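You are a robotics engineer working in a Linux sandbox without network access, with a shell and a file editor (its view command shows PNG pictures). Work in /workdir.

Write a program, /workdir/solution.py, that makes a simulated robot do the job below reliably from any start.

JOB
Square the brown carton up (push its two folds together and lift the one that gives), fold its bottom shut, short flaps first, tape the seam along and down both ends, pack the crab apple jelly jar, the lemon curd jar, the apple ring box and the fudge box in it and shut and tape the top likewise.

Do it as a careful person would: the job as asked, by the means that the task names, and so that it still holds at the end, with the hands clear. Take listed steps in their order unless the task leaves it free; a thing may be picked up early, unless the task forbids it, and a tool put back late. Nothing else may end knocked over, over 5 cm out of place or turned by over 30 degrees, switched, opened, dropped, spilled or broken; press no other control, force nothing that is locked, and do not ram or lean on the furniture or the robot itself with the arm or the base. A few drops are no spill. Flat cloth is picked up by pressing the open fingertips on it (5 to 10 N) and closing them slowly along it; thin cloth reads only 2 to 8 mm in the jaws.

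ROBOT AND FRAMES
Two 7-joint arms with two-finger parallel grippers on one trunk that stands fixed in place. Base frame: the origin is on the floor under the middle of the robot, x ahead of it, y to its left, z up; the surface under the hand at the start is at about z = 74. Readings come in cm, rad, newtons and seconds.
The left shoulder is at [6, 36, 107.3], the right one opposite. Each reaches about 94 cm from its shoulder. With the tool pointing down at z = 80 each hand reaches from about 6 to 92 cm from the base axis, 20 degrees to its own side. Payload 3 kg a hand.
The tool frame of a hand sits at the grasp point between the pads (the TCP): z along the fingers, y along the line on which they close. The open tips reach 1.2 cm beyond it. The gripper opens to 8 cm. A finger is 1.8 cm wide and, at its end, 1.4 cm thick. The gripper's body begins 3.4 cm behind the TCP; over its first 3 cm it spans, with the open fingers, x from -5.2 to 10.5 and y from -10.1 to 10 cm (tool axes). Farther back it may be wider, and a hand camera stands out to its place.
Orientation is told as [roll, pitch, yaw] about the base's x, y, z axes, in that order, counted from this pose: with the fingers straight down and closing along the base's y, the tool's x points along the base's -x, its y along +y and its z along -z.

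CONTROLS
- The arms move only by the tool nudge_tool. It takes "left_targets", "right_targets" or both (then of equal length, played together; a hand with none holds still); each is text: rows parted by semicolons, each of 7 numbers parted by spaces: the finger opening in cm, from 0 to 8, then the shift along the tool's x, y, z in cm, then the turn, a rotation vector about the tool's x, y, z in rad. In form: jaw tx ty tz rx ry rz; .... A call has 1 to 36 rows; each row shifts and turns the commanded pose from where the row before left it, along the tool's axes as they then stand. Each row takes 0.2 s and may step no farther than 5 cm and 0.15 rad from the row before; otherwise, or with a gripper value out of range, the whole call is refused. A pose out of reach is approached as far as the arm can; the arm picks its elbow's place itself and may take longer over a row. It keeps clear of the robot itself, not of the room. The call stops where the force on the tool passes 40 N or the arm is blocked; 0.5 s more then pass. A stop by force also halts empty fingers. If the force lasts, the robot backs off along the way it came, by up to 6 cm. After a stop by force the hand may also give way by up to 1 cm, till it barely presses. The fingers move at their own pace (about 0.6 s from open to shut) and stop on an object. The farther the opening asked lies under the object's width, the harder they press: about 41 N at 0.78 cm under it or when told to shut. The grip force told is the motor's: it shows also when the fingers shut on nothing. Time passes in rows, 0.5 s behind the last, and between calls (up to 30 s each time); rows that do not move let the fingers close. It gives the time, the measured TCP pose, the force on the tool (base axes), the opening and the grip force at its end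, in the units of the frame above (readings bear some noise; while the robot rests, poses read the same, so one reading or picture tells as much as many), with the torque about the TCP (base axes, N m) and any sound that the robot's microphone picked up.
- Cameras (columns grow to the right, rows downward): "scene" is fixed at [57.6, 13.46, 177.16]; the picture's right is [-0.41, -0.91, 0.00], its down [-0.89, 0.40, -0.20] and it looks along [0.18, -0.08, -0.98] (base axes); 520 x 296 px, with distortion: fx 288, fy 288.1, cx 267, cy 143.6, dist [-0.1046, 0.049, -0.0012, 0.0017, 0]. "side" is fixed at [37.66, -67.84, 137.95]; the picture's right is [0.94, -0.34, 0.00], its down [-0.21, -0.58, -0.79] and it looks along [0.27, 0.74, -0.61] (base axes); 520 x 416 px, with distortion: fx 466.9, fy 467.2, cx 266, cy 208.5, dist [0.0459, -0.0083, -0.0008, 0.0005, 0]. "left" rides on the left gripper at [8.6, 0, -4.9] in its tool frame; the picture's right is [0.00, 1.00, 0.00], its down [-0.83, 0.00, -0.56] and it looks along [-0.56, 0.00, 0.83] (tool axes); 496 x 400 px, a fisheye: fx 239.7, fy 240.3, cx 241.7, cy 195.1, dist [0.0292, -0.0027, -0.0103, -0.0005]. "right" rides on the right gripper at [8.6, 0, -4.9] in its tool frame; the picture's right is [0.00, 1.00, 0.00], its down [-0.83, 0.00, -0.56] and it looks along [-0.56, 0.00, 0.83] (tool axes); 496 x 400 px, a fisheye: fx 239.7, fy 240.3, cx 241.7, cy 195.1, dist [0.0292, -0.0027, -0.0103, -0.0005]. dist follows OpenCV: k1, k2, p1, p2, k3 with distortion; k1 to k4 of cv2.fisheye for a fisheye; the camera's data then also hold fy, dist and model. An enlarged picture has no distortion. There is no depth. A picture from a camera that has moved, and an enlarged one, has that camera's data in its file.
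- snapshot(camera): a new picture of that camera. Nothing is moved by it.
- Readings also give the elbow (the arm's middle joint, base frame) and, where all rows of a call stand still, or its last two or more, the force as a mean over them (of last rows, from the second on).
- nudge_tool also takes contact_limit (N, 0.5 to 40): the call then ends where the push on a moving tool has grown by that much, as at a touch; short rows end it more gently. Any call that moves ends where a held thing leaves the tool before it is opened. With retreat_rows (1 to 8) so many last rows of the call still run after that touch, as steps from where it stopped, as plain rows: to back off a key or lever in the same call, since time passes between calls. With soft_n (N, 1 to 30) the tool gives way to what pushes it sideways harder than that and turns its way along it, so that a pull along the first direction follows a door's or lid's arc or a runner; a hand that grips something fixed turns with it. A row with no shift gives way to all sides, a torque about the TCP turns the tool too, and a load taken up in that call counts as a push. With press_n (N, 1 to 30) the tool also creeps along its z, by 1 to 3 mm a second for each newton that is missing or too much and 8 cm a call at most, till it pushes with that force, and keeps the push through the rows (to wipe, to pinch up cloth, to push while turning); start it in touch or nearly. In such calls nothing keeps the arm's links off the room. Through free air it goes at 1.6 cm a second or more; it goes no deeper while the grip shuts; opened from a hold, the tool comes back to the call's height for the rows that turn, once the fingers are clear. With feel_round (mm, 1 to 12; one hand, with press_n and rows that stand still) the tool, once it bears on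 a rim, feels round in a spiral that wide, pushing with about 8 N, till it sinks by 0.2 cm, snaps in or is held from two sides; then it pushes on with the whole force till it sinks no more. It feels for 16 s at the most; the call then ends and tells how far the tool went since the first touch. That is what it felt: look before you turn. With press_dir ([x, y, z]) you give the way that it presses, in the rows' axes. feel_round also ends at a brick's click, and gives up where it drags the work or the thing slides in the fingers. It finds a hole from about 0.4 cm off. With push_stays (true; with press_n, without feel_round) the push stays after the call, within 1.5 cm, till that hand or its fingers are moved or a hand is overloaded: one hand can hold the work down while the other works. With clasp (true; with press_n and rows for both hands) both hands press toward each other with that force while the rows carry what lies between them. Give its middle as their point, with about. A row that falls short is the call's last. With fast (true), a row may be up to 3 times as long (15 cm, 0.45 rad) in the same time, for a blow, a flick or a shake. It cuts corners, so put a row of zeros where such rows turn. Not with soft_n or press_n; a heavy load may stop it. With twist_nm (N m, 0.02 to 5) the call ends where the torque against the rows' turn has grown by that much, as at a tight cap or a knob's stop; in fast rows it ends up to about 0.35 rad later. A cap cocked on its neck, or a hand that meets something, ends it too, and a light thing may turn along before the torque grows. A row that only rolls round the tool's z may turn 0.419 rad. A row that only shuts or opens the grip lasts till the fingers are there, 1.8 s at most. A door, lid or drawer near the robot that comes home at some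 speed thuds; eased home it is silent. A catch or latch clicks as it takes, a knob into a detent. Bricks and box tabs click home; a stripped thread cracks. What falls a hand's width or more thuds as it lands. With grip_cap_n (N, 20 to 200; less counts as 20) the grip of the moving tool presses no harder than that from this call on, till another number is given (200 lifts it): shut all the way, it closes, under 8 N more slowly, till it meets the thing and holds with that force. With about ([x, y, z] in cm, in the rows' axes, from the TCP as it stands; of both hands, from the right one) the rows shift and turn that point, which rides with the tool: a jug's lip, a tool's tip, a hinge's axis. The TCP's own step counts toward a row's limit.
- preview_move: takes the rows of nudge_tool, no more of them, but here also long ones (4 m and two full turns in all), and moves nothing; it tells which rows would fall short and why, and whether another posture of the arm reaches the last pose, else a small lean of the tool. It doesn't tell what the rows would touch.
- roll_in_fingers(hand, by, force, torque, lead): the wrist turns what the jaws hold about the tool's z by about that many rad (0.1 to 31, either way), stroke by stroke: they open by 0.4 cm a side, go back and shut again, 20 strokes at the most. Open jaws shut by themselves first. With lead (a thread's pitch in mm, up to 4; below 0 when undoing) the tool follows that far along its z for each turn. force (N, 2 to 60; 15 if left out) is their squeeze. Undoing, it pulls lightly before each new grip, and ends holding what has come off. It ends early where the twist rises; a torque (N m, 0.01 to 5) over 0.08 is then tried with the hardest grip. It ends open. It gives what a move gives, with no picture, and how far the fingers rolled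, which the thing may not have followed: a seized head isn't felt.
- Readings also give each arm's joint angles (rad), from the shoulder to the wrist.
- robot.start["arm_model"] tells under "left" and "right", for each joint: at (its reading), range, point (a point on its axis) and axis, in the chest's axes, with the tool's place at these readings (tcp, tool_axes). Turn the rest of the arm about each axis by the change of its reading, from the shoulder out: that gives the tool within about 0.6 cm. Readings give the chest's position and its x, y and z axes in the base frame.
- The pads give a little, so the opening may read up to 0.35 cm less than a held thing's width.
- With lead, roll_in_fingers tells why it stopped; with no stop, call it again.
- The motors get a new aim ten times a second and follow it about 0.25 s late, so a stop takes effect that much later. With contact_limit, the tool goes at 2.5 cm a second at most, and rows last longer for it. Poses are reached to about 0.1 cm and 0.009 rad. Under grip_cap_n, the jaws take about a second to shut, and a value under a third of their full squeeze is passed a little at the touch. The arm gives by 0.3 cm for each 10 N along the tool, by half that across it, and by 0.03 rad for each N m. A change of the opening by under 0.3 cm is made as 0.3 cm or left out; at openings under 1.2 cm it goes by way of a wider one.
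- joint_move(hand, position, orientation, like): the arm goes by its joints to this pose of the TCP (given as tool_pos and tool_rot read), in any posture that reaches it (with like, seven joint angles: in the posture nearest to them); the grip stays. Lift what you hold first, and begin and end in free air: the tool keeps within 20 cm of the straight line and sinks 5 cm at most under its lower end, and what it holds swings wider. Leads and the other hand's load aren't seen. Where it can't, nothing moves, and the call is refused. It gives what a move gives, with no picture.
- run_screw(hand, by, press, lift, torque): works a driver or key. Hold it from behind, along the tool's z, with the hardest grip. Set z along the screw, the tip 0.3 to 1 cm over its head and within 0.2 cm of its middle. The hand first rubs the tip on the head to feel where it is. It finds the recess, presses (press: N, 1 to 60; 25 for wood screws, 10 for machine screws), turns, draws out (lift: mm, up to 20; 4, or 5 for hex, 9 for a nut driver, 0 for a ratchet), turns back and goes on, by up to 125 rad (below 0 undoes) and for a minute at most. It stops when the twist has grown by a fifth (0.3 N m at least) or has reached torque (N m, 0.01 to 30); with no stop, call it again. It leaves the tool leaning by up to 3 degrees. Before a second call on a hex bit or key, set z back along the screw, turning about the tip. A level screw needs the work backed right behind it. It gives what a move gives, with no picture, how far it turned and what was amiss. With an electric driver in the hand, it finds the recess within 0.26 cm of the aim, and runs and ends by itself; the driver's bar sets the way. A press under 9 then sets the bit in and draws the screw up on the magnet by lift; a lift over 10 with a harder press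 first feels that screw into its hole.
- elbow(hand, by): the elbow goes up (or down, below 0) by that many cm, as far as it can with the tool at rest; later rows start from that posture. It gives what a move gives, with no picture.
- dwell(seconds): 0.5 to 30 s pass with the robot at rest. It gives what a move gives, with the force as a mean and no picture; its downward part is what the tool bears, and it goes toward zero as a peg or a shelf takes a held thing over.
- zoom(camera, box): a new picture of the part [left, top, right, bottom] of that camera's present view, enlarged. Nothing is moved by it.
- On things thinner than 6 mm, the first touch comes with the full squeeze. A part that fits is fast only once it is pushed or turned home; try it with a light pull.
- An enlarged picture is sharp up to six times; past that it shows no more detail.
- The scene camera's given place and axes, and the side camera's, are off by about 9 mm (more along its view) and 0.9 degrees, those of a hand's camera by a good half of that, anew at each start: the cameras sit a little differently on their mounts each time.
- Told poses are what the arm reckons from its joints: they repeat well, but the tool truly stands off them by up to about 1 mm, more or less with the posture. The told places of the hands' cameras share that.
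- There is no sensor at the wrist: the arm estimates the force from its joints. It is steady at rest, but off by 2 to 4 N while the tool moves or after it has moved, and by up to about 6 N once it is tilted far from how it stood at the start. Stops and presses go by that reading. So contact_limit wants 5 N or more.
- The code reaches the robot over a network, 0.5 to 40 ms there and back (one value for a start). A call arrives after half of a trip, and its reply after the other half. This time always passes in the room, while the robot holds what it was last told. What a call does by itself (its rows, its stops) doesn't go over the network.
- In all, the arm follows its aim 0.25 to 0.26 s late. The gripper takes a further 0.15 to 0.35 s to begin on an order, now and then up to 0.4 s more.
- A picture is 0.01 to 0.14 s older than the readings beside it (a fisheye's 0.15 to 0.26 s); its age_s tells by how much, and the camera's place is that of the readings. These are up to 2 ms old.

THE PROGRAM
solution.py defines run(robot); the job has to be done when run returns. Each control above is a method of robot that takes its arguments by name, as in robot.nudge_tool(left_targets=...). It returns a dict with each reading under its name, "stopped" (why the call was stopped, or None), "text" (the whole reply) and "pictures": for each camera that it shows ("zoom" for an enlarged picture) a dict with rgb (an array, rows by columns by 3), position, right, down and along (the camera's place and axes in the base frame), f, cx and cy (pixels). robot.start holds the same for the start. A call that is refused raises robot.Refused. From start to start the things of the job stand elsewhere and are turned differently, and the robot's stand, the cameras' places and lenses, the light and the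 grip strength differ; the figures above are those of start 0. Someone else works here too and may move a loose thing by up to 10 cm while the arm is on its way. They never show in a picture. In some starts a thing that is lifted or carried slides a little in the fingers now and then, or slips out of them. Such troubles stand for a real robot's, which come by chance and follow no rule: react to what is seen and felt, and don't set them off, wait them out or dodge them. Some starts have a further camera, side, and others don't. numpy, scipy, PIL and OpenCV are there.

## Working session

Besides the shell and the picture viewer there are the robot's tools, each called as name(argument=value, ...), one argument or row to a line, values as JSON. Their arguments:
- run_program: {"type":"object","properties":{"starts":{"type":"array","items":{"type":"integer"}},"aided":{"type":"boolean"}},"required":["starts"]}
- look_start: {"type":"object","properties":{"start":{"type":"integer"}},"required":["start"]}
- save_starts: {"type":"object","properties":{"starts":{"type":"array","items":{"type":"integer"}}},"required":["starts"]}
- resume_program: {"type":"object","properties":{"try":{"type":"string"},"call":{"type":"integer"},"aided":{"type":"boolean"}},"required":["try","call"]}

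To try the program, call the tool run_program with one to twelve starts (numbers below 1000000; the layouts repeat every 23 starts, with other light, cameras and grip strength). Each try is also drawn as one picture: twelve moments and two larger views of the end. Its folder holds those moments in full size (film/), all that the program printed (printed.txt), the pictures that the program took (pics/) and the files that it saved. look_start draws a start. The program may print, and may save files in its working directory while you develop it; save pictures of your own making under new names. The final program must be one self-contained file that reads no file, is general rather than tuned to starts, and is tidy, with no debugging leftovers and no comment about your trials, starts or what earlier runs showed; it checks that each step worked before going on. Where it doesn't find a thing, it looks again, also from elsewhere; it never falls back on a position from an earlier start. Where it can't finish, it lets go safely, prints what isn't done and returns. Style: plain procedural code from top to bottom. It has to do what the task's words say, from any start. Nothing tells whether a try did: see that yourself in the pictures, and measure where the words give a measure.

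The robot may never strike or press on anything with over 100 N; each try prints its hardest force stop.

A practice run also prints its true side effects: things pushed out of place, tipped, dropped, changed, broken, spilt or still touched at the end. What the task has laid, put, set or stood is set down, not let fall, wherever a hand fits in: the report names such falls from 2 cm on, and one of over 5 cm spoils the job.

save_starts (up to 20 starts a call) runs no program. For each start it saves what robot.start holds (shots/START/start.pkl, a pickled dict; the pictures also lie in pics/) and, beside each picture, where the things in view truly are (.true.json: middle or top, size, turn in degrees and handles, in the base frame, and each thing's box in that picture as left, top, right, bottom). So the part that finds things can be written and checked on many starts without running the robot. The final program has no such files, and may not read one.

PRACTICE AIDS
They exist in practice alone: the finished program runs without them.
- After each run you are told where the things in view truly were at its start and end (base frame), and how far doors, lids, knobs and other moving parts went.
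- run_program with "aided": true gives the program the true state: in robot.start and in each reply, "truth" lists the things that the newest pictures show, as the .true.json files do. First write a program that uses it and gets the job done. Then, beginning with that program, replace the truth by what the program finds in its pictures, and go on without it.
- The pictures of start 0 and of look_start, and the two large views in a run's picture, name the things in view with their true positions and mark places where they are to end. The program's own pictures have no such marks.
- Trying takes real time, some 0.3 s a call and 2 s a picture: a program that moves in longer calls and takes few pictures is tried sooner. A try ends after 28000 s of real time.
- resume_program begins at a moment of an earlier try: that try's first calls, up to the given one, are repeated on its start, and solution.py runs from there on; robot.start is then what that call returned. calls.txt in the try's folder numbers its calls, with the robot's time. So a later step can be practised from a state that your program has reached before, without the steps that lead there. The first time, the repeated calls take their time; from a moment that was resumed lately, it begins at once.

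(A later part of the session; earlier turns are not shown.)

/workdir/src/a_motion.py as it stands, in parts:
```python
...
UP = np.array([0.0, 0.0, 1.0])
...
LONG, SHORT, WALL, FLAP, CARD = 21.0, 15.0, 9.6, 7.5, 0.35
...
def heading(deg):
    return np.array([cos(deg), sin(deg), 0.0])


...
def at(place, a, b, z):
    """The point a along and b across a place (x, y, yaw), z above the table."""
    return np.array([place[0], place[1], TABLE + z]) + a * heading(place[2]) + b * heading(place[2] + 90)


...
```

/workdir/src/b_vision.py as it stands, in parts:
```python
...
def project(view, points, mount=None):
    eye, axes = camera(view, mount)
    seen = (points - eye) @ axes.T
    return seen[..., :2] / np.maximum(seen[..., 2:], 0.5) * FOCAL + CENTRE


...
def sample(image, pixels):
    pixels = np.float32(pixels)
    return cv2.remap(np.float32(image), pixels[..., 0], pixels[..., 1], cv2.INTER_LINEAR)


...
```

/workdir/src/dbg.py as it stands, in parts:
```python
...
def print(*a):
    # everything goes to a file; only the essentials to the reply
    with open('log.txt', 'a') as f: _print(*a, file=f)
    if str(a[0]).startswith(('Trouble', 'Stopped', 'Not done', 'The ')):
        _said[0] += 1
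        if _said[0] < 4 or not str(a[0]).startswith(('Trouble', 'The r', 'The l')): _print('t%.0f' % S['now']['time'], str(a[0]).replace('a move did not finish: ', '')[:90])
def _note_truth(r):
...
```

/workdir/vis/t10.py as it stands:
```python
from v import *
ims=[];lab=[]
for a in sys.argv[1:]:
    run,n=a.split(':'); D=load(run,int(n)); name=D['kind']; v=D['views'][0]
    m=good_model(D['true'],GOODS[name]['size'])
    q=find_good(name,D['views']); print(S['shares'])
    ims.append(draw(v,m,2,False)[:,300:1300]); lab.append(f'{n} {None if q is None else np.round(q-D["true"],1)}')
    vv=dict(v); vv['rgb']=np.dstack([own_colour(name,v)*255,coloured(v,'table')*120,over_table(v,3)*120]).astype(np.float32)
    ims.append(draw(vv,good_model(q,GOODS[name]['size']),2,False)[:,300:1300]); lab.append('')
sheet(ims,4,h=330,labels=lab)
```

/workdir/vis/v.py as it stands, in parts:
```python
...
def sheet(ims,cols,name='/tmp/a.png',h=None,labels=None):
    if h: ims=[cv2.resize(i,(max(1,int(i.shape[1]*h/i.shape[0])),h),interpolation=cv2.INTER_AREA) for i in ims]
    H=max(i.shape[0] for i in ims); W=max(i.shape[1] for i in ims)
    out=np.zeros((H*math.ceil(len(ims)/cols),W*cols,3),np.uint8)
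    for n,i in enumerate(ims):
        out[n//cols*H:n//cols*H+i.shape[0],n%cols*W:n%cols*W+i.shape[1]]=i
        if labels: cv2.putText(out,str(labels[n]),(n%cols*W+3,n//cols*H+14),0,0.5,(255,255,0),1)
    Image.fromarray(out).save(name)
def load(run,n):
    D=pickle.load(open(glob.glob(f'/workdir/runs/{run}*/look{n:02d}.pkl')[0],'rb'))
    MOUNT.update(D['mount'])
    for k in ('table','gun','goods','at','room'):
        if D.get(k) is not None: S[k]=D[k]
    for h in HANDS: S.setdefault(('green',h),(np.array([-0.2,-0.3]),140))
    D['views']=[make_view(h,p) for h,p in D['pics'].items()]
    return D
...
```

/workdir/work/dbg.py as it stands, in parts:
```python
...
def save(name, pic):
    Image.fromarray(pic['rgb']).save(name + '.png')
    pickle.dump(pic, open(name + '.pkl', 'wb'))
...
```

```bash
cd /workdir; for s in 113 115 116 117 118 119 120; do echo "== $s"; grep -E "^(near wall|corner|far|cut|tape|Trouble|touch|  stopped)" runs/067_start$s/log.txt | sed -e 's/rip, //g; s/rip rip/rip/g; s/ d \[[^]]*\]//; s/; the commanded.*//; s/a move did not finish: //' | grep -v "^  stopped" | cut -c1-130; done
```

```text
== 113
touch -0.45 [18.50303055 -3.35       -0.35      ] t351 l F[0, 0, 3] d[0.03, 0.0, 0.39] g2.21 r F[0, -2, 7] d[-0.05, 0.04, 0.32] g4
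near wall F [-6, 0, -4] M [-2, 87, -18] g2.24  
corner F [3, 0, -5] M [-11, -43, 7] g2.27   rip rip
far 1.7 F [3, -1, -3] M [-19, -85, 3] g2.38   rip
cut F [2, 0, -5] M [-22, -37, 3] g2.35   snap
tape 0.75 [0.2 0.9]
touch -0.30 [18.46093297 -3.35       -0.35      ] t910 l F[1, 2, 2] d[-0.01, 0.12, 0.21] g2.21 r F[-2, 0, 4] d[0.07, -0.03, 0.16] 
near wall F [-4, -1, -5] M [-4, 84, -14] g2.24   rip
corner F [2, 1, -4] M [12, -23, -2] g2.27   snap, rip rip
far 1.7 F [5, 1, -3] M [9, -76, 21] g2.38   snap, rip
cut F [3, 0, -4] M [-11, -25, 3] g2.41   snap
Trouble: the tape tore on the way
Trouble: stopped in row 6 (left hand): the held thing left the tool
near wall F [-3, 1, -4] M [-26, 75, 13] g2.24   rip
corner F [3, 1, -4] M [-1, -61, 14] g2.24   snap, rip rip
far 0.9 F [6, 1, -4] M [4, -109, 31] g2.32   snap, rip
cut F [7, 0, -6] M [-3, -31, 6] g2.32   snap
Trouble: the tape tore on the way
near wall F [-3, 2, -6] M [-2, 105, -8] g2.24   rip
corner F [2, -1, -5] M [-6, -51, 10] g2.24   snap, rip rip
far 0.9 F [8, 1, -4] M [2, -75, 11] g2.35   snap, rip
cut F [6, 1, -4] M [-8, -44, 29] g2.35   snap
Trouble: the tape tore on the way
== 115
touch -0.45 [18.41814889 -3.35       -0.35      ] t359 l F[4, -1, 5] d[0.0, 0.06, 0.33] g2.21 r F[-1, 2, 6] d[0.06, -0.02, 0.3] g4
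near wall F [-7, -2, -1] M [4, 84, -26] g2.21  
corner F [5, -2, 1] M [22, -116, 4] g2.21   rip rip
far 0.0 F [6, -6, 0] M [19, -168, 14] g2.22   rip
cut F [4, -4, -3] M [13, -101, 11] g2.22   snap
tape 0.75 [0.22 0.9 ]
touch -0.45 [18.34483626 -3.35       -0.35      ] t913 l F[2, -3, 6] d[-0.05, 0.12, 0.25] g2.21 r F[-1, 3, 1] d[0.08, 0.08, 0.18] 
near wall F [-7, -1, -2] M [-9, 113, -12] g2.21   rip
corner F [3, -3, 1] M [9, -93, 21] g2.21   snap, rip rip
far 0.0 F [8, -3, 0] M [15, -165, 30] g2.22   snap, rip
cut F [4, -1, 0] M [16, -112, 29] g2.22   snap
Trouble: the tape tore on the way
near wall F [-5, -2, -2] M [-9, 113, 14] g2.21   rip
corner F [3, -2, 2] M [7, -94, 39] g2.21   snap, rip rip
far 0.0 F [9, -4, 1] M [28, -157, 45] g2.21   snap, rip
cut F [5, -3, -2] M [5, -102, 41] g2.22   snap
Trouble: the tape tore on the way
Trouble: stopped in row 22 (left hand): the held thing left the tool
Trouble: the tape gun is not to be found
== 116
touch -0.30 [18.47135654 -3.35       -0.35      ] t377 l F[0, 0, 1] d[0.12, 0.1, 0.24] g2.20 r F[1, 1, 10] d[0.17, 0.03, 0.22] g4.
near wall F [-7, 0, -6] M [-4, 109, -4] g2.21  
corner F [3, 0, -3] M [14, -88, 13] g2.21   rip rip
far 0.3 F [6, 0, -3] M [-2, -133, 11] g2.25   rip
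cut F [3, -1, -6] M [-3, -90, 17] g2.25   snap
tape 0.73 [0.21 0.89]
touch -0.15 [18.57531359 -3.35       -0.35      ] t928 l F[1, 2, 3] d[0.03, 0.03, 0.17] g2.20 r F[2, 2, 5] d[0.04, -0.01, 0.12] g4
near wall F [-6, -2, -3] M [-17, 111, -4] g2.21   rip
corner F [2, 0, -2] M [20, -84, 27] g2.22   snap, rip rip
far 0.6 F [7, 0, -5] M [20, -132, 24] g2.31   snap, rip
cut F [5, 0, -5] M [8, -73, 16] g2.31   snap
Trouble: the tape tore on the way
near wall F [-5, 0, -4] M [-5, 88, -15] g2.21   rip
corner F [2, 0, -2] M [-2, -92, -1] g2.21   snap, rip rip
far 0.3 F [7, 1, -2] M [12, -138, 13] g2.25   snap, rip
cut F [3, -1, -6] M [13, -87, 10] g2.27   snap
Trouble: the tape tore on the way
near wall F [-6, -1, -5] M [-8, 99, 8] g2.21   rip
corner F [2, 0, -2] M [27, -83, 20] g2.21   snap, rip rip
far 0.3 F [7, -1, -4] M [6, -122, 25] g2.29   snap, rip
cut F [5, -1, -3] M [16, -80, 8] g2.29   snap
Trouble: the tape tore on the way
Trouble: stopped in row 7 (right hand): the arm was blocked (hand on something outside)
== 117
touch -0.00 [18.70880691 -3.35       -0.35      ] t368 l F[0, 0, 1] d[0.12, 0.06, 0.14] g2.19 r F[1, 2, 7] d[0.2, 0.01, 0.26] g4.5
near wall F [-7, 1, -7] M [1, 119, -8] g2.22  
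corner F [1, 0, -6] M [20, -71, -4] g2.22   rip rip
far 0.9 F [5, 0, -9] M [22, -129, 9] g2.25   rip
cut F [1, 1, -8] M [20, -75, 10] g2.25   snap
tape 0.73 [0.21 0.94]
Trouble: left hand out of reach, approached as far as the arm can: row 9 (row 9: the arm would meet the other arm; short by 3.5 cm
Trouble: left hand out of reach, approached as far as the arm can: row 9 (row 9: the arm would meet the other arm; short by 3.0 cm
touch -0.45 [18.43139393 -3.35       -0.35      ] t1020 l F[-1, 1, 1] d[-0.14, -0.01, 0.33] g2.19 r F[2, 3, 6] d[0.01, 0.02, 0.14]
near wall F [-6, 1, -6] M [-31, 96, -16] g2.19   rip
corner F [2, 2, -5] M [-4, -104, 3] g2.22   snap, rip rip
Trouble: left hand out of reach, approached as far as the arm can: row 13 (row 13: the arm is stretched; short by 0.8 cm and 0.035
near wall F [-7, 2, -8] M [-3, 103, 15] g2.22   rip
corner F [3, 1, -5] M [13, -99, 30] g2.19   snap, rip rip
Trouble: left hand out of reach, approached as far as the arm can: row 12 (row 12: the arm is stretched; short by 0.6 cm and 0.035
near wall F [-7, 2, -9] M [0, 110, -16] g2.19   rip
corner F [4, 1, -7] M [35, -111, 17] g2.22   snap, rip rip
Trouble: left hand out of reach, approached as far as the arm can: row 12 (row 12: the arm is stretched; short by 0.5 cm and 0.017
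Trouble: stopped in row 6 (right hand): the arm was blocked (hand on something outside)
== 118
touch -0.45 [18.52716993 -3.35       -0.35      ] t383 l F[2, 0, 6] d[-0.05, 0.07, 0.42] g2.20 r F[0, 1, 8] d[0.04, 0.07, 0.26] g4
near wall F [-5, -1, -3] M [-6, 120, -26] g2.21  
corner F [4, -2, 0] M [13, -99, 15] g2.21   rip rip
far 0.3 F [9, -3, -1] M [5, -142, 15] g2.25   rip
cut F [6, -3, -2] M [-9, -67, 4] g2.25   snap
tape 0.74 [0.19 0.94]
Trouble: left hand out of reach, approached as far as the arm can: row 8 (row 8: the arm would meet the other arm; short by 3.3 cm
Trouble: left hand out of reach, approached as far as the arm can: row 8 (row 8: the arm would meet the other arm; short by 0.4 cm
touch -0.30 [18.34992106 -3.35       -0.35      ] t1034 l F[3, 0, 7] d[0.12, 0.06, 0.12] g2.20 r F[1, 1, 5] d[0.15, -0.08, 0.15] g
near wall F [-5, 0, -1] M [5, 104, 2] g2.21   rip
corner F [5, -2, 1] M [16, -104, 21] g2.20   snap, rip rip
far 0.0 F [9, -1, 1] M [35, -162, 35] g2.23   snap, rip
cut F [6, -2, -2] M [14, -97, 18] g2.24   snap
Trouble: the tape tore on the way
near wall F [-5, 0, -2] M [-11, 124, -13] g2.21   snap, rip
corner F [2, -1, 3] M [16, -78, 10] g2.20   snap, rip rip
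far 0.0 F [8, 0, 1] M [21, -120, 18] g2.24   snap, rip
cut F [4, -1, -2] M [15, -70, 18] g2.25   snap
Trouble: the tape tore on the way
near wall F [-4, 0, -2] M [2, 123, 7] g2.21   rip
corner F [6, -1, 1] M [21, -71, 36] g2.20   snap, rip rip
far 0.0 F [8, 1, 0] M [36, -135, 27] g2.23   snap, rip
cut F [5, -1, 0] M [22, -77, 22] g2.24   snap
Trouble: the tape tore on the way
near wall F [-4, -2, -1] M [-9, 113, 2] g2.21   rip
corner F [4, -2, 1] M [12, -56, 17] g2.21   rip rip
far 0.3 F [8, -2, 0] M [-10, -139, 14] g2.27   snap, rip
cut F [5, -2, -2] M [-11, -65, 25] g2.27   snap
Trouble: the tape tore on the way
== 119
touch -0.45 [18.56755067 -3.35       -0.35      ] t378 l F[0, 4, 3] d[-0.02, 0.1, 0.44] g2.21 r F[0, 1, 9] d[-0.03, -0.01, 0.28] g
near wall F [-7, 2, -7] M [-21, 101, -21] g2.21   rip
corner F [3, 2, -3] M [-5, -74, 4] g2.24   rip rip
far 0.9 F [8, 4, -3] M [-6, -122, 13] g2.31   rip
cut F [3, 4, -6] M [-6, -60, -3] g2.31   snap
tape 0.71 [0.18 0.88]
touch -0.45 [18.47653746 -3.35       -0.35      ] t923 l F[-1, 3, 3] d[0.1, 0.08, 0.35] g2.21 r F[3, 0, 5] d[0.16, -0.05, 0.07] g4
Trouble: stopped in row 8 (right hand): the arm was blocked (hand on something outside)
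== 120
touch -0.45 [18.37044945 -3.35       -0.35      ] t367 l F[0, -1, 7] d[0.01, 0.14, 0.27] g2.18 r F[1, 2, 4] d[0.03, 0.05, 0.28] g4
near wall F [-5, -2, -4] M [18, 74, -15] g2.26  
corner F [-1, -3, -2] M [-1, -41, -20] g2.26   rip rip
far 1.1 F [3, -3, -2] M [12, -50, 3] g2.38   rip
cut F [1, -2, -2] M [0, -12, -6] g2.38   snap
tape 0.73 [0.19 0.73]
Trouble: the fudge box is not between the fingers
Trouble: stopped in row 2 (right hand): the held thing left the tool
Trouble: stopped in row 12 (left hand): the held thing left the tool
touch -0.45 [18.33147952 -3.35       -0.35      ] t1027 l F[2, -1, 5] d[-0.05, 0.11, 0.22] g2.18 r F[-1, -1, 3] d[0.06, -0.04, 0.1
Trouble: stopped in row 7 (right hand): the arm was blocked (hand on something outside)
Trouble: stopped in row 6 (right hand): the arm was blocked (hand on something outside)
Trouble: stopped in row 7 (left hand): the held thing left the tool
```

```bash
cd /workdir/vis; cat t13.py; grep -E "^look .* upright" ../runs/067_start116/log.txt | cut -c1-100 | sed -n 1,9p; grep -E "^look .* upright" ../runs/067_start113/log.txt | cut -c1-100 | tail -5;  grep -E "^look .* upright" ../runs/067_start115/log.txt | cut -c1-100 | tail -5
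```

```text
from v import *
ims=[]
for run,n in [a.split(':') for a in sys.argv[1:]]:
    D=load(run,int(n)); q=D['found']; hinge=D['hinge']
    row=[]
    for side,v in zip((1,-1),D['views']):
        b,z=np.meshgrid(np.arange(-8,8,0.1),np.arange(1,-9,-0.1))
        pts=at(q,side*(LONG/2+CARD),0,hinge)+b[...,None]*heading(q[2]+90+q[3])+z[...,None]*UP
        px=project(v,pts); rgb=sample(v['rgb'],px)
        g=150/np.median(rgb[...,0]); row+=[np.uint8(np.clip(rgb*g,0,255))]
        for k in ('red','blue'):
            a=sample(v[k],px); row.append(np.uint8(np.clip(128+300*(a-np.median(a)),0,255))[...,None].repeat(3,2))
            print(run,side,k,'tape %.2f card %.2f'%(np.median(a[20:50,65:95]),np.median(a[20:50,np.r_[20:45,115:140]])),end='; ')
        print('light',np.median(rgb[20:50,65:95],axis=(0,1)),np.median(rgb[20:50,np.r_[20:45,115:140]],axis=(0,1)))
    ims+=row
sheet(ims,6,h=190)
look 11 t200 upright [67.3, -10.9, 90.3, 0.0, 0.3, 0.0, 0.3, 0.0] err [0.0, -0.0, 0.3, 0.4, 0.3, -0.
look 12 t229 upright [67.5, -1.0, 39.5, -1.0, 0.1, 0.0, 0.7, 1.4] err [-0.1, -0.1, -0.3, -0.2, 0.1, 
look 13 t272 upright [67.5, -1.0, 35.4, -2.9, 67.7, -1.5, 67.1, -1.5] err [-0.0, -0.0, 0.1, -0.4, 0.
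look 14 t326 upright [67.5, -1.0, 35.4, -2.6, 88.6, 52.5, 87.5, 51.7] err [-0.0, -0.1, 0.2, -0.4, -0
look 16 t469 upright [67.3, -0.9, 35.8, -2.6, 89.3, 88.0, 89.8, 86.8] err [0.0, -0.1, 0.2, -0.6, -0.
look 17 t483 upright [68.2, -10.6, 84.2, -1.9, 88.8, 87.9, 89.7, 86.8] err [-0.0, -0.0, -0.0, 0.2, -
look 18 t530 upright [67.3, -10.9, 89.0, 2.9, -0.3, 1.7, 0.8, 1.0] err [-0.1, 0.0, -1.0, 1.1, -0.3, 
look 19 t558 upright [67.5, -0.9, 40.5, 2.2, -0.4, 1.1, 1.3, 1.3] err [-0.1, 0.0, -0.0, 0.1, -0.4, -
look 20 t594 upright [67.8, -0.7, 40.6, 2.6, -71.3, -73.2, -71.5, -73.2] err [-0.0, 0.0, 0.0, 0.5, -
look 33 t801 upright [68.0, -0.7, 38.8, 2.2, 53.3, -11.9, 53.9, -7.7] err [0.1, 0.1, 0.4, 0.2, 0.7, 
look 34 t859 upright [68.8, 0.0, 40.9, 2.3, 88.5, 38.9, 87.9, 40.0] err [0.1, 0.1, 0.4, -0.0, 0.1, -
look 36 t1007 upright [68.8, 0.0, 40.9, 1.9, 89.2, 87.6, 89.7, 88.4] err [0.1, 0.1, 0.3, -0.4, -0.5,
look 38 t1047 upright [68.8, 0.1, 40.9, 2.0, 89.2, 88.0, 89.9, 88.7] err [0.1, 0.2, 0.4, -0.3, -0.5,
look 40 t1164 upright [68.7, 0.0, 40.9, 2.0, 88.6, 87.8, 89.8, 88.3] err [0.0, 0.1, 0.3, -0.3, -1.1,
look 34 t861 upright [68.4, -0.7, 39.7, 2.1, 89.5, 39.0, 89.2, 39.8] err [0.0, -0.0, -0.0, -0.0, 1.1
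look 36 t1008 upright [68.5, -0.7, 39.6, 2.0, 89.4, 88.4, 90.1, 89.6] err [0.0, -0.0, -0.2, -0.4, -0
look 38 t1130 upright [68.5, -0.7, 39.4, 2.1, 89.0, 88.9, 90.2, 90.0] err [0.0, -0.1, -0.3, 0.2, -0.
look 40 t1173 upright [68.5, -0.9, 39.2, 2.1, 89.5, 89.6, 90.3, 90.0] err [0.1, -0.1, -0.1, -0.4, -0
look 51 t1249 upright [68.5, -0.9, 39.2, 2.1, 88.9, 89.1, 90.5, 90.0] err [0.0, -0.0, -0.1, -0.5, -1
```

```bash
cd /workdir/vis; cat > t21.py <<'E'
from v import *
ims=[];L=[]
for run,n in [a.split(':') for a in sys.argv[1:]]:
    D=load(run,int(n)); q=D['found']; hinge=D['hinge']
    for side,v in zip((1,-1),D['views']):
        b,z=np.meshgrid(np.arange(-6,6,0.05),np.arange(1,-10.5,-0.05))
        pts=at(q,side*(LONG/2+CARD),0,hinge)+b[...,None]*heading(q[2]+90+q[3])+z[...,None]*UP
        rgb=sample(v['rgb'],project(v,pts))
        g=150/np.median(rgb[...,0]); im=np.uint8(np.clip(rgb*g,0,255))
        for k in range(0,10): im[20+k*20,:8]=255
        ims.append(im); L.append('%s:%s %s'%(run[-3:],n,'far' if side>0 else 'near'))
sheet(ims,6,labels=L)
E
python t21.py 067_start116:16 067_start116:35 067_start116:37 067_start113:34 067_start113:36 067_start115:36
```

```text
(no output)
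```

View /tmp/a.png

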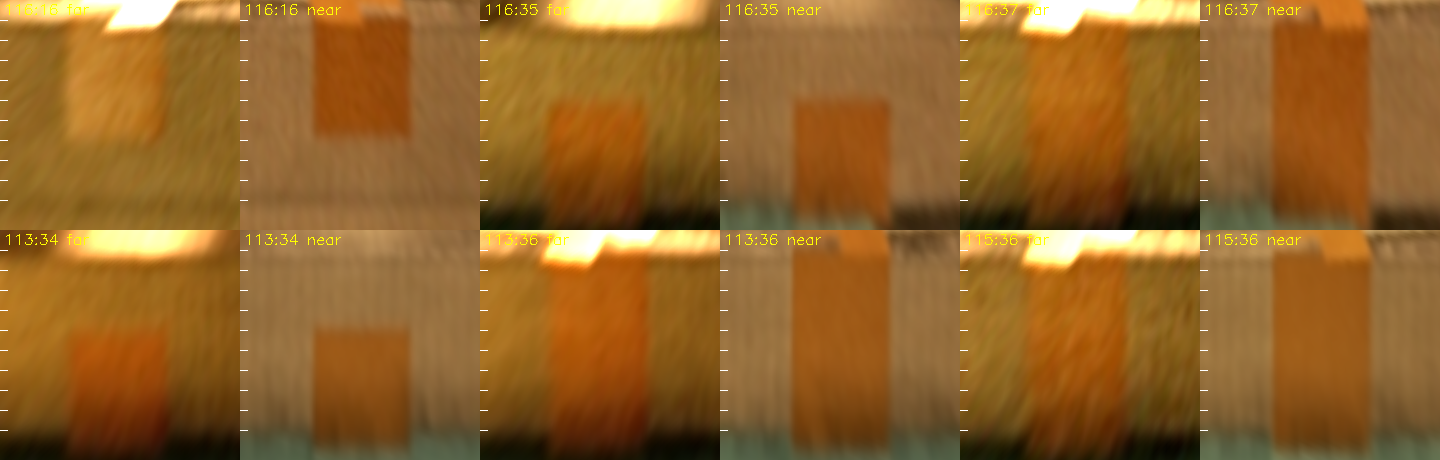

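```bash
cd /workdir; ls runs/067_start116 | head -70 | tr '\n' ' '; grep -n "" runs/067_start116/calls.txt | sed -n '395,425p' | cut -c1-150; grep -n "lay_strip" runs/067_start116/joints.txt | cut -c1-60 | sed -n 11,24p; cat src/t10.py
```

```text
calls.txt film film.png joints.txt log.txt look01.pkl look02.pkl look03.pkl look04.pkl look05.pkl look06.pkl look07.pkl look08.pkl look09.pkl look10.pkl look11.pkl look12.pkl look13.pkl look14.pkl look15.pkl look16.pkl look17.pkl look18.pkl look19.pkl look20.pkl look21.pkl look22.pkl look23.pkl look24.pkl look25.pkl look26.pkl look27.pkl look28.pkl look29.pkl look30.pkl look31.pkl look32.pkl look33.pkl look34.pkl look35.pkl look36.pkl look37.pkl look38.pkl look39.pkl look40.pkl look41.pkl look42.pkl look43.pkl pics printed.txt solution.py 395:395 927.2 s nudge_tool
396:396 928.0 s nudge_tool
397:397 931.1 s nudge_tool
398:398 933.4 s nudge_tool
399:399 935.9 s nudge_tool
400:400 939.6 s nudge_tool
401:401 941.3 s nudge_tool
402:402 943.9 s nudge_tool
403:403 948.1 s nudge_tool
404:404 950.5 s nudge_tool
405:405 958.2 s nudge_tool
406:406 965.9 s nudge_tool
407:407 973.7 s nudge_tool
408:408 975.4 s nudge_tool
409:409 980.8 s nudge_tool
410:410 983.0 s nudge_tool
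411:411 986.8 s nudge_tool
412:412 988.1 s nudge_tool
413:413 989.2 s nudge_tool
414:414 989.9 s nudge_tool
415:415 992.5 s nudge_tool
416:416 996.4 s nudge_tool
417:417 998.5 s joint_move
418:418 1005.8 s nudge_tool
419:419 1007.1 s nudge_tool
420:420 1009.1 s nudge_tool
421:421 1010.2 s nudge_tool
422:422 1011.7 s nudge_tool
423:423 1017.4 s nudge_tool
424:424 1021.1 s joint_move
425:425 1024.4 s nudge_tool
158:t431 lay_strip<tape<seal l [0.57, 0.9, -0.69, 1.27, 1.81
159:t435 lay_strip<tape<seal l [0.4, 0.89, -0.72, 0.8, 1.7, 
160:t436 lay_strip<tape<seal l [0.4, 0.89, -0.72, 0.8, 1.7, 
342:t940 travel<lay_strip<tape l [-0.19, 0.54, 0.55, 1.48, 1
343:t941 lay_strip<tape<seal l [-0.19, 0.54, 0.55, 1.48, 1.0
344:t944 press<lay_strip<tape l [-0.19, 0.54, 0.55, 1.48, 1.
345:t948 lay_strip<tape<seal l [1.83, 0.68, -0.98, 1.94, 2.8
346:t950 lay_strip<tape<seal l [1.83, 0.69, -1.02, 1.97, 2.7
347:t958 roll<lay_strip<tape l [1.09, 0.53, -0.77, 1.89, 1.9
348:t966 roll<lay_strip<tape l [1.03, 0.61, -0.84, 1.76, 1.8
349:t974 roll<lay_strip<tape l [1.14, 0.62, -0.89, 1.79, 1.9
350:t975 roll<lay_strip<tape l [0.92, 0.73, -0.85, 1.62, 1.8
351:t981 roll<lay_strip<tape l [0.39, 1.19, -0.64, 1.02, 1.9
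352:t983 lay_strip<tape<seal l [0.61, 0.97, -0.71, 1.34, 1.9


def run(robot):
    setup(robot); restore('060', 15)
    S['roller'] = np.array([18.44, -3.35, -0.35])
    q = np.array([68.3, -1.0, 35.6, -2.5, 90, 90, 90, 90]); hinge = ON_FLAPS
    lay_strip(q, hinge)
    go('right', steady(q, hinge, 5), step=1.5)
    rest('right'); return_gun(); rest('left')
    see_upright(q, hinge)
```

```bash
cd /workdir; show(){ awk -v a=$2 -v b=$3 '{t=substr($1,2)+0; if(t>=a&&t<=b) print}' runs/067_start$1/joints.txt | sed -E 's/ ([lr]) \[[^]]*\]/ \1/g' | cut -c1-150; }; echo 113; show 113 1018 1030; show 113 1256 1266; echo 115; show 115 1140 1159; echo 119; show 119 935 955; echo 120; show 120 598 603;  show 120 634 641; show 120 950 960; grep "stopped t" runs/067_start120/log.txt | cut -c1-80
```

```text
113
t1020 travel<take_gun<tape l p[67.5, 41.5, 97.3] F[1, 0, 0] g5.99/0 r p[56.0, -30.1, 106.0] F[1, 0, 0] g7.98/0
t1022 wait<look<look l p[67.5, 41.4, 97.3] F[0, 0, -1] g5.99/0 r p[56.0, -30.1, 106.0] F[0, 0, 0] g7.98/0
t1023 take_gun<tape<seal l p[67.7, 41.2, 83.2] F[0, 1, -1] g5.99/0 r p[56.0, -30.1, 106.0] F[0, -1, 1] g7.98/0
t1026 approach<take_gun<tape l p[67.7, 41.2, 77.2] F[0, 0, 0] g5.99/0 r p[56.0, -30.1, 106.0] F[0, -1, 0] g7.98/0
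t1027 take_gun<tape<seal l p[67.7, 41.2, 77.3] F[0, -1, 1] g2.21/26 r p[56.0, -30.1, 106.0] F[0, -1, 0] g7.98/0
t1029 take_gun<tape<seal l p[67.8, 41.1, 83.6] F[0, 1, -1] g0.00/20 r p[56.0, -30.1, 106.0] F[0, -1, -1] g7.98/0
t1030 back_off<seal l p[67.8, 41.1, 83.6] F[0, 1, 0] g1.99/0 r p[56.0, -30.1, 106.0] F[0, -1, -1] g7.98/0
t1256 travel<rest<seal l p[86.3, 15.6, 118.5] F[1, 2, -6] g2.30/26 r p[55.9, -30.0, 105.8] F[1, 0, 0] g7.98/0
t1264 travel<put_back<seal l p[68.2, 41.0, 85.3] F[1, 1, -3] g2.21/26 r p[55.9, -30.0, 105.8] F[0, 0, -1] g7.98/0
t1265 put_back<seal l p[68.2, 41.1, 82.0] F[1, 1, 0] g0.00/19 r p[55.9, -30.0, 105.8] F[0, 0, 0] g7.98/0
t1266 back_off l p[68.2, 41.1, 82.0] F[0, 2, 0] g1.99/0 r p[55.9, -30.0, 105.8] F[0, 0, 0] g7.98/0
115
t1143 travel<take_gun<tape l p[68.8, 42.0, 97.3] F[-1, 3, 0] g6.00/0 r p[55.8, -30.0, 105.9] F[0, 0, 0] g7.97/0
t1144 wait<look<look l p[68.7, 42.1, 97.2] F[-1, 3, 0] g6.00/0 r p[55.9, -30.0, 105.9] F[0, 1, 0] g7.97/0
t1146 take_gun<tape<seal l p[68.9, 42.1, 83.2] F[-1, 0, 0] g6.00/0 r p[55.8, -30.0, 105.9] F[0, 1, -1] g7.97/0
t1148 approach<take_gun<tape l p[68.9, 42.1, 77.3] F[0, 1, 0] g6.00/0 r p[55.9, -30.0, 105.9] F[-1, 0, -1] g7.97/0
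t1150 take_gun<tape<seal l p[68.9, 42.1, 77.3] F[1, 1, 1] g2.21/43 r p[55.9, -30.0, 105.9] F[-1, 0, -1] g7.97/0
t1153 take_gun<tape<seal l p[68.9, 42.1, 93.1] F[0, 2, -5] g2.21/43 r p[55.9, -30.0, 105.9] F[-1, 0, 0] g7.97/0
t1158 travel<tape<seal l p[71.0, 22.7, 110.8] F[1, 0, 2] g0.00/32 r p[55.9, -30.0, 105.9] F[-1, 0, 0] g7.97/0
t1159 back_off<seal l p[71.0, 22.7, 110.8] F[1, 0, 3] g2.00/0 r p[55.9, -30.0, 105.9] F[-1, 0, 0] g7.97/0
119
t936 lay_strip<tape<seal l p[79.1, 9.1, 114.9] F[0, 4, -7] g2.21/33 r p[69.9, -7.6, 85.4] F[-1, 0, 1] g7.99/0
t938 press<lay_strip<tape l p[79.1, 9.1, 114.9] F[0, 4, -7] g2.21/32 r p[69.9, -7.6, 85.4] F[-2, 0, 12] g7.96/0
t940 lay_strip<tape<seal l p[66.7, -0.6, 111.1] F[0, 4, -6] g2.21/32 r p[70.0, -7.7, 85.4] F[-1, -1, 2] g7.99/0
t942 back_off<seal l p[66.7, -0.5, 113.9] F[0, 5, -11] g2.21/32 r p[70.0, -7.7, 85.4] F[0, 0, 1] g7.99/0
t942 back_off<seal l p[66.7, -0.5, 113.9] F[0, 6, -11] g2.21/33 r p[70.0, -7.7, 85.4] F[0, 0, 0] g7.99/0
t945 back_off<seal l p[66.7, -0.6, 114.1] F[0, 3, -6] g2.21/32 r p[71.1, -8.9, 101.3] F[0, 0, 1] g7.99/0
t949 travel<rest<seal l p[66.7, -0.6, 114.1] F[-1, 2, -4] g2.21/32 r p[56.1, -30.0, 106.0] F[0, 0, 0] g7.99/0
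t954 travel<put_back<seal l p[68.7, 37.0, 112.7] F[0, 0, -3] g0.00/22 r p[56.1, -30.0, 106.0] F[0, 0, 1] g7.99/0
120
t598 pick<carry<pack l p[56.0, 30.0, 106.1] F[1, 0, 0] g4.02/0 r p[67.0, -66.2, 81.1] F[1, 0, -2] g7.06/0
t600 approach<pick<carry l p[56.0, 30.0, 106.1] F[1, 0, 0] g4.02/0 r p[65.9, -66.2, 77.3] F[-1, 0, -1] g7.06/0
t601 pick<carry<pack l p[56.0, 30.0, 106.1] F[1, 0, 0] g4.02/0 r p[65.9, -66.2, 77.3] F[-1, 0, -1] g0.00/12
t602 pick<carry<pack l p[56.0, 30.0, 106.1] F[1, 0, 0] g4.02/0 r p[65.9, -66.2, 77.3] F[-1, 0, -1] g7.96/0
t634 wait<look<look l p[56.1, 30.0, 106.0] F[0, 0, 0] g6.01/0 r p[73.5, -63.8, 85.2] F[-1, -2, 0] g6.94/0
t635 pick<carry<pack l p[56.0, 30.0, 106.0] F[0, 0, 0] g6.01/0 r p[72.8, -63.9, 81.2] F[1, -1, 0] g6.94/0
t637 approach<pick<carry l p[56.0, 30.0, 106.0] F[0, 0, 0] g6.01/0 r p[72.1, -64.1, 77.3] F[0, -1, -2] g6.94/0
t639 pick<carry<pack l p[56.0, 30.0, 106.0] F[0, 0, 0] g6.01/0 r p[72.1, -64.1, 77.3] F[0, -1, -2] g4.17/21
t640 pick<carry<pack l p[56.0, 30.0, 106.0] F[0, 0, 0] g6.01/0 r p[72.0, -64.1, 80.3] F[1, 0, -1] g3.20/0
t641 back_off<pack l p[56.1, 30.0, 106.0] F[0, 0, 0] g8.00/0 r p[72.0, -64.1, 80.3] F[1, 0, -1] g0.00/16
t950 wait<look<look l p[75.9, 28.8, 97.3] F[0, 0, 0] g5.97/0 r p[56.0, -30.0, 106.0] F[1, 0, -1] g3.98/0
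t952 take_gun<tape<seal l p[76.2, 29.1, 83.3] F[0, 0, 0] g5.97/0 r p[55.9, -30.0, 106.0] F[0, 0, -1] g3.98/0
t954 approach<take_gun<tape l p[76.2, 29.1, 77.3] F[1, 0, 2] g5.97/0 r p[56.0, -30.0, 106.0] F[0, -1, 0] g3.98/0
t956 take_gun<tape<seal l p[76.2, 29.1, 77.3] F[2, 0, 0] g2.18/22 r p[56.0, -30.0, 106.0] F[-1, -1, 0] g3.98/0
t959 take_gun<tape<seal l p[76.2, 29.1, 92.4] F[0, 0, 0] g0.00/12 r p[55.9, -30.0, 106.0] F[-1, -1, -1] g3.98/0
t960 back_off<seal l p[76.2, 29.1, 92.4] F[0, 0, 0] g1.99/0 r p[56.0, -30.0, 106.0] F[0, -1, -1] g3.98/0
  stopped t640 stopped in row 2 (right hand): the held thing left the tool; the 
  stopped t959 stopped in row 12 (left hand): the held thing left the tool; the 
  stopped t1044 stopped in row 7 (right hand): the arm was blocked (hand on some
  stopped t1118 stopped in row 6 (right hand): the arm was blocked (hand on some
  stopped t1173 stopped in row 7 (left hand): the held thing left the tool; the 
```

```bash
cd /workdir; for s in 113 114 115 116 117 118 119 120; do echo -n "$s: "; grep -E "^look .* upright" runs/067_start$s/log.txt | sed -E 's/look ([0-9]+) t[0-9]+ upright \[([^,]*), ([^,]*), ([^,]*),.*/\1:\2,\3,\4/' | head -19 | tr '\n' ' '; echo; done; grep -E "^(Trouble|The left)" runs/067_start11[78]/log.txt | cut -c1-260 | head -12; tail -8 runs/067_start114/joints.txt | cut -c1-230
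```

```text
113: 10:67.6,-11.0,90.2 11:67.7,-0.8,40.4 12:67.7,-0.6,35.5 13:67.7,-0.6,35.7 15:67.6,-0.6,35.8 16:68.5,-10.4,84.0 17:67.9,-10.8,88.6 18:67.7,-0.9,40.4 19:68.1,-0.5,40.5 22:68.1,-0.5,40.4 25:68.4,-0.3,40.4 28:68.0,-0.8,39.1 31:67.7,-1.0,39.6 32:68.0,-0.7,38.8 33:68.0,-0.7,38.8 34:68.8,0.0,40.9 36:68.8,0.0,40.9 38:68.8,0.1,40.9 40:68.7,0.0,40.9 
114: 10:67.4,-10.9,89.9 11:67.9,-0.9,39.8 12:67.8,-1.0,35.4 13:67.8,-1.0,35.3 15:67.7,-1.0,35.6 16:67.3,-11.1,87.7 17:67.3,-11.1,89.3 18:67.7,-0.9,40.4 19:67.9,-0.8,40.4 22:67.9,-0.8,40.4 
115: 10:67.4,-11.3,89.3 11:67.8,-0.9,39.5 12:67.7,-1.0,35.3 13:67.6,-0.9,35.0 15:67.5,-0.8,35.5 16:67.3,-11.0,88.7 17:67.4,-11.1,88.6 18:67.8,-0.9,39.9 19:68.0,-0.9,39.6 22:68.0,-0.9,39.6 25:68.4,-0.5,39.2 28:68.0,-1.0,37.9 31:67.7,-1.2,38.4 32:67.8,-1.2,38.0 33:67.8,-1.3,38.0 34:68.4,-0.7,39.7 36:68.5,-0.7,39.6 38:68.5,-0.7,39.4 40:68.5,-0.9,39.2 
116: 11:67.3,-10.9,90.3 12:67.5,-1.0,39.5 13:67.5,-1.0,35.4 14:67.5,-1.0,35.4 16:67.3,-0.9,35.8 17:68.2,-10.6,84.2 18:67.3,-10.9,89.0 19:67.5,-0.9,40.5 20:67.8,-0.7,40.6 23:67.8,-0.8,40.4 26:68.0,-0.5,40.1 29:67.8,-1.0,38.8 32:67.5,-1.2,39.1 33:67.7,-1.0,38.3 34:67.8,-1.0,38.4 35:67.7,-1.0,38.5 37:67.8,-1.0,38.3 39:67.8,-1.0,38.4 41:67.9,-1.0,38.2 
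117: 11:67.4,-11.2,89.6 12:67.7,-1.0,40.1 13:67.6,-0.9,34.5 14:67.6,-0.8,34.2 16:67.3,-0.9,35.4 17:67.3,-11.0,88.2 18:67.1,-11.1,89.6 19:67.7,-1.0,40.7 20:67.7,-0.8,40.6 23:67.7,-0.8,40.6 26:68.0,-0.4,40.1 29:67.8,-1.0,38.4 32:67.3,-1.2,39.1 33:67.3,-1.1,39.0 34:67.4,-1.1,39.2 35:68.0,-0.8,39.5 36:68.5,-1.2,36.7 37:68.9,-1.6,34.7 38:69.3,-1.9,32.4 
118: 11:67.5,-10.8,89.5 12:67.7,-1.0,40.1 13:67.5,-1.0,35.5 14:67.4,-0.9,35.6 16:67.2,-0.9,36.3 17:67.3,-11.0,88.6 18:67.3,-11.1,89.4 19:67.7,-0.9,40.7 20:67.9,-0.6,41.0 23:67.9,-0.6,40.8 26:68.3,-0.2,40.0 29:68.0,-0.7,38.7 32:67.5,-0.9,39.4 33:67.6,-0.9,39.6 34:67.6,-0.9,39.7 35:67.7,-1.0,39.5 36:68.2,-1.4,37.0 37:68.3,-1.5,36.7 38:68.3,-1.4,36.9 
119: 11:67.4,-11.1,88.7 12:68.0,-0.8,39.5 13:68.1,-0.8,34.9 14:68.0,-0.7,34.9 16:67.9,-0.8,35.3 17:66.7,-10.8,87.0 18:67.1,-11.2,88.4 19:67.6,-0.9,40.2 20:67.6,-0.9,39.8 23:67.6,-0.9,39.8 26:67.8,-0.6,39.0 29:67.5,-1.0,38.3 32:66.9,-1.2,39.4 33:67.1,-1.5,40.2 34:67.1,-1.3,40.4 35:67.2,-1.3,40.1 
120: 11:67.5,-11.3,90.0 12:67.7,-0.9,40.4 13:67.6,-1.1,35.5 14:67.6,-1.1,35.7 16:67.6,-1.1,35.7 17:67.3,-10.9,87.6 18:67.6,-11.0,88.2 19:67.7,-1.0,40.7 20:67.8,-0.8,40.7 23:67.8,-0.7,40.7 27:67.8,-0.8,40.7 30:67.8,-0.8,40.7 33:68.0,-0.4,40.2 36:67.8,-0.9,39.2 39:67.5,-1.1,39.6 40:67.7,-1.2,39.9 41:67.7,-1.1,40.1 42:67.8,-1.2,39.9 44:67.8,-1.2,39.9 
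runs/067_start117/log.txt:Trouble: a move did not finish: left hand out of reach, approached as far as the arm can: row 9 (row 9: the arm would meet the other arm; short by 3.5 cm and 0.087 rad)
runs/067_start117/log.txt:The left hand is not clear: a move did not finish: left hand out of reach, approached as far as the arm can: row 5 (row 5: the arm would meet the other arm; short by 0.7 cm and 0.0 rad)
runs/067_start117/log.txt:Trouble: a move did not finish: left hand out of reach, approached as far as the arm can: row 9 (row 9: the arm would meet the other arm; short by 3.0 cm and 0.07 rad)
runs/067_start117/log.txt:The left hand is not clear: a move did not finish: left hand out of reach, approached as far as the arm can: row 4 (row 4: the arm would meet the other arm; short by 1.5 cm and 0.0 rad)
runs/067_start117/log.txt:Trouble: a move did not finish: left hand out of reach, approached as far as the arm can: row 13 (row 13: the arm is stretched; short by 0.8 cm and 0.035 rad)
runs/067_start117/log.txt:Trouble: a move did not finish: left hand out of reach, approached as far as the arm can: row 12 (row 12: the arm is stretched; short by 0.6 cm and 0.035 rad)
runs/067_start117/log.txt:Trouble: a move did not finish: left hand out of reach, approached as far as the arm can: row 12 (row 12: the arm is stretched; short by 0.5 cm and 0.017 rad)
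runs/067_start117/log.txt:Trouble: a move did not finish: stopped in row 6 (right hand): the arm was blocked (hand on something outside); the commanded pose is now the measured one
runs/067_start118/log.txt:Trouble: a move did not finish: left hand out of reach, approached as far as the arm can: row 8 (row 8: the arm would meet the other arm; short by 3.3 cm and 0.07 rad)
runs/067_start118/log.txt:The left hand is not clear: a move did not finish: left hand out of reach, approached as far as the arm can: row 5 (row 5: the arm would meet the other arm; short by 0.7 cm and 0.0 rad)
runs/067_start118/log.txt:Trouble: a move did not finish: left hand out of reach, approached as far as the arm can: row 8 (row 8: the arm would meet the other arm; short by 0.4 cm and 0.017 rad)
runs/067_start118/log.txt:Trouble: the tape tore on the way
t619 wait<look<look l [-0.57, 0.88, 1.16, 1.34, -0.36, 1.34, -1.41] p[73.5, 16.6, 106.4] F[0, 0, 1] g4.00/0 r [-1.3, 0.49, 1.71, 2.26, -0.45, 0.65, -0.27] p[58.5, -14.0, 106.2] F[2, -3, 0] g5.55/0
t623 travel<rest<pack l [-1.16, -0.35, 1.2, 2.22, 0.37, 1.07, -0.68] p[56.0, 29.9, 105.9] F[0, 0, 0] g4.00/0 r [-1.67, 0.43, 1.89, 2.22, -0.45, 1.11, -0.06] p[56.0, -30.0, 106.0] F[0, -1, 1] g5.55/0
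t624 back_off l [-1.16, -0.35, 1.2, 2.22, 0.37, 1.08, -0.68] p[56.0, 29.9, 105.9] F[0, 0, 0] g6.01/0 r [-1.67, 0.43, 1.89, 2.22, -0.45, 1.11, -0.06] p[56.0, -30.0, 106.0] F[0, -1, 1] g5.55/0
t626 back_off l [-1.11, -0.41, 1.11, 2.13, 0.38, 1.23, -0.7] p[56.0, 29.9, 111.5] F[0, 0, 0] g6.01/0 r [-1.67, 0.43, 1.89, 2.22, -0.46, 1.11, -0.06] p[56.0, -30.0, 106.0] F[0, -1, 2] g5.55/0
t627 back_off l [-1.11, -0.41, 1.11, 2.13, 0.38, 1.23, -0.7] p[56.0, 29.9, 111.5] F[0, 0, 0] g6.01/0 r [-1.67, 0.43, 1.89, 2.22, -0.46, 1.11, -0.06] p[56.0, -30.0, 106.0] F[0, -1, 2] g7.56/0
t628 back_off l [-1.11, -0.41, 1.11, 2.13, 0.38, 1.23, -0.7] p[56.0, 29.9, 111.4] F[0, 0, 0] g6.01/0 r [-1.71, 0.48, 1.99, 2.12, -0.45, 1.25, -0.05] p[56.0, -30.0, 111.4] F[1, -2, 0] g7.56/0
t629 travel<rest l [-1.14, -0.34, 1.19, 2.22, 0.36, 1.08, -0.68] p[56.0, 30.1, 106.0] F[1, 0, 0] g6.01/0 r [-1.67, 0.42, 1.89, 2.21, -0.46, 1.12, -0.07] p[56.0, -30.0, 106.0] F[1, -1, 0] g7.56/0
t631 rest l [-1.14, -0.34, 1.18, 2.22, 0.36, 1.08, -0.68] p[56.0, 30.1, 106.0] F[0, 0, 0] g6.01/0 r [-1.03, -0.27, 1.1, 2.23, 0.28, 1.05, -0.61] p[56.0, -30.0, 106.0] F[0, 0, 0] g7.56/0
```

```bash
cd /workdir; ls runs/067_start115/film | tr '\n' ' '; python - <<'E'
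from PIL import Image
import glob
ims=[]
for s in (115,119):
    f=sorted(glob.glob('/workdir/runs/067_start%d/film/*'%s)); print(f[-3:])
    im=Image.open('/workdir/runs/067_start%d/film.png'%s); print(im.size)
E
```

```text
00_0s.png 01_50s.png 02_90s.png 03_138s.png 04_203s.png 05_300s.png 06_375s.png 07_525s.png 08_723s.png 09_905s.png 10_1072s.png 11_1257s.png ['/workdir/runs/067_start115/film/09_905s.png', '/workdir/runs/067_start115/film/10_1072s.png', '/workdir/runs/067_start115/film/11_1257s.png']
(1280, 1000)
['/workdir/runs/067_start119/film/09_735s.png', '/workdir/runs/067_start119/film/10_866s.png', '/workdir/runs/067_start119/film/11_966s.png']
(1280, 1000)
```

```bash
cd /workdir/vis; cat > t22.py <<'E'
from v import *
ims=[]
for run,n,k in [a.split(':') for a in sys.argv[1:]]:
    D=load(run,int(n)); v=D['views'][int(k)]
    g=D['truth'].get('red tape gun'); print(run,n,g and {k:g[k] for k in g if k not in('box','name')})
    ims.append(np.uint8(255*(np.clip(v['rgb'],0,255)/255.)**0.8))
sheet(ims,2,h=280)
E
python t22.py 067_start115:42:0 067_start115:43:0; python - <<'E'
from PIL import Image
a=Image.open('/tmp/a.png'); ims=[Image.open('/workdir/runs/067_start%d/film/11_%ds.png'%s) for s in ((115,1257),(119,966))]
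print([i.size for i in ims])
W=Image.new('RGB',(1280,280+400)); W.paste(a,(0,0))
for k,i in enumerate(ims): i.thumbnail((640,400)); W.paste(i,(640*k,280))
W.save('/tmp/a.png')
E
```

```text
067_start115 42 {'centre': [70.9, 17.4, 82.7], 'size': [30.7, 12.5, 5.8], 'yaw': 88.0, 'tilt': 90, 'foot_top_z': [67.1, 98.3], 'handles': [[70.7, 12.5, 90.8]]}
067_start115 43 {'centre': [70.9, 17.4, 82.7], 'size': [30.7, 12.5, 5.8], 'yaw': 88.0, 'tilt': 90, 'foot_top_z': [67.1, 98.3], 'handles': [[70.7, 12.5, 90.8]]}
[(640, 400), (640, 400)]
```

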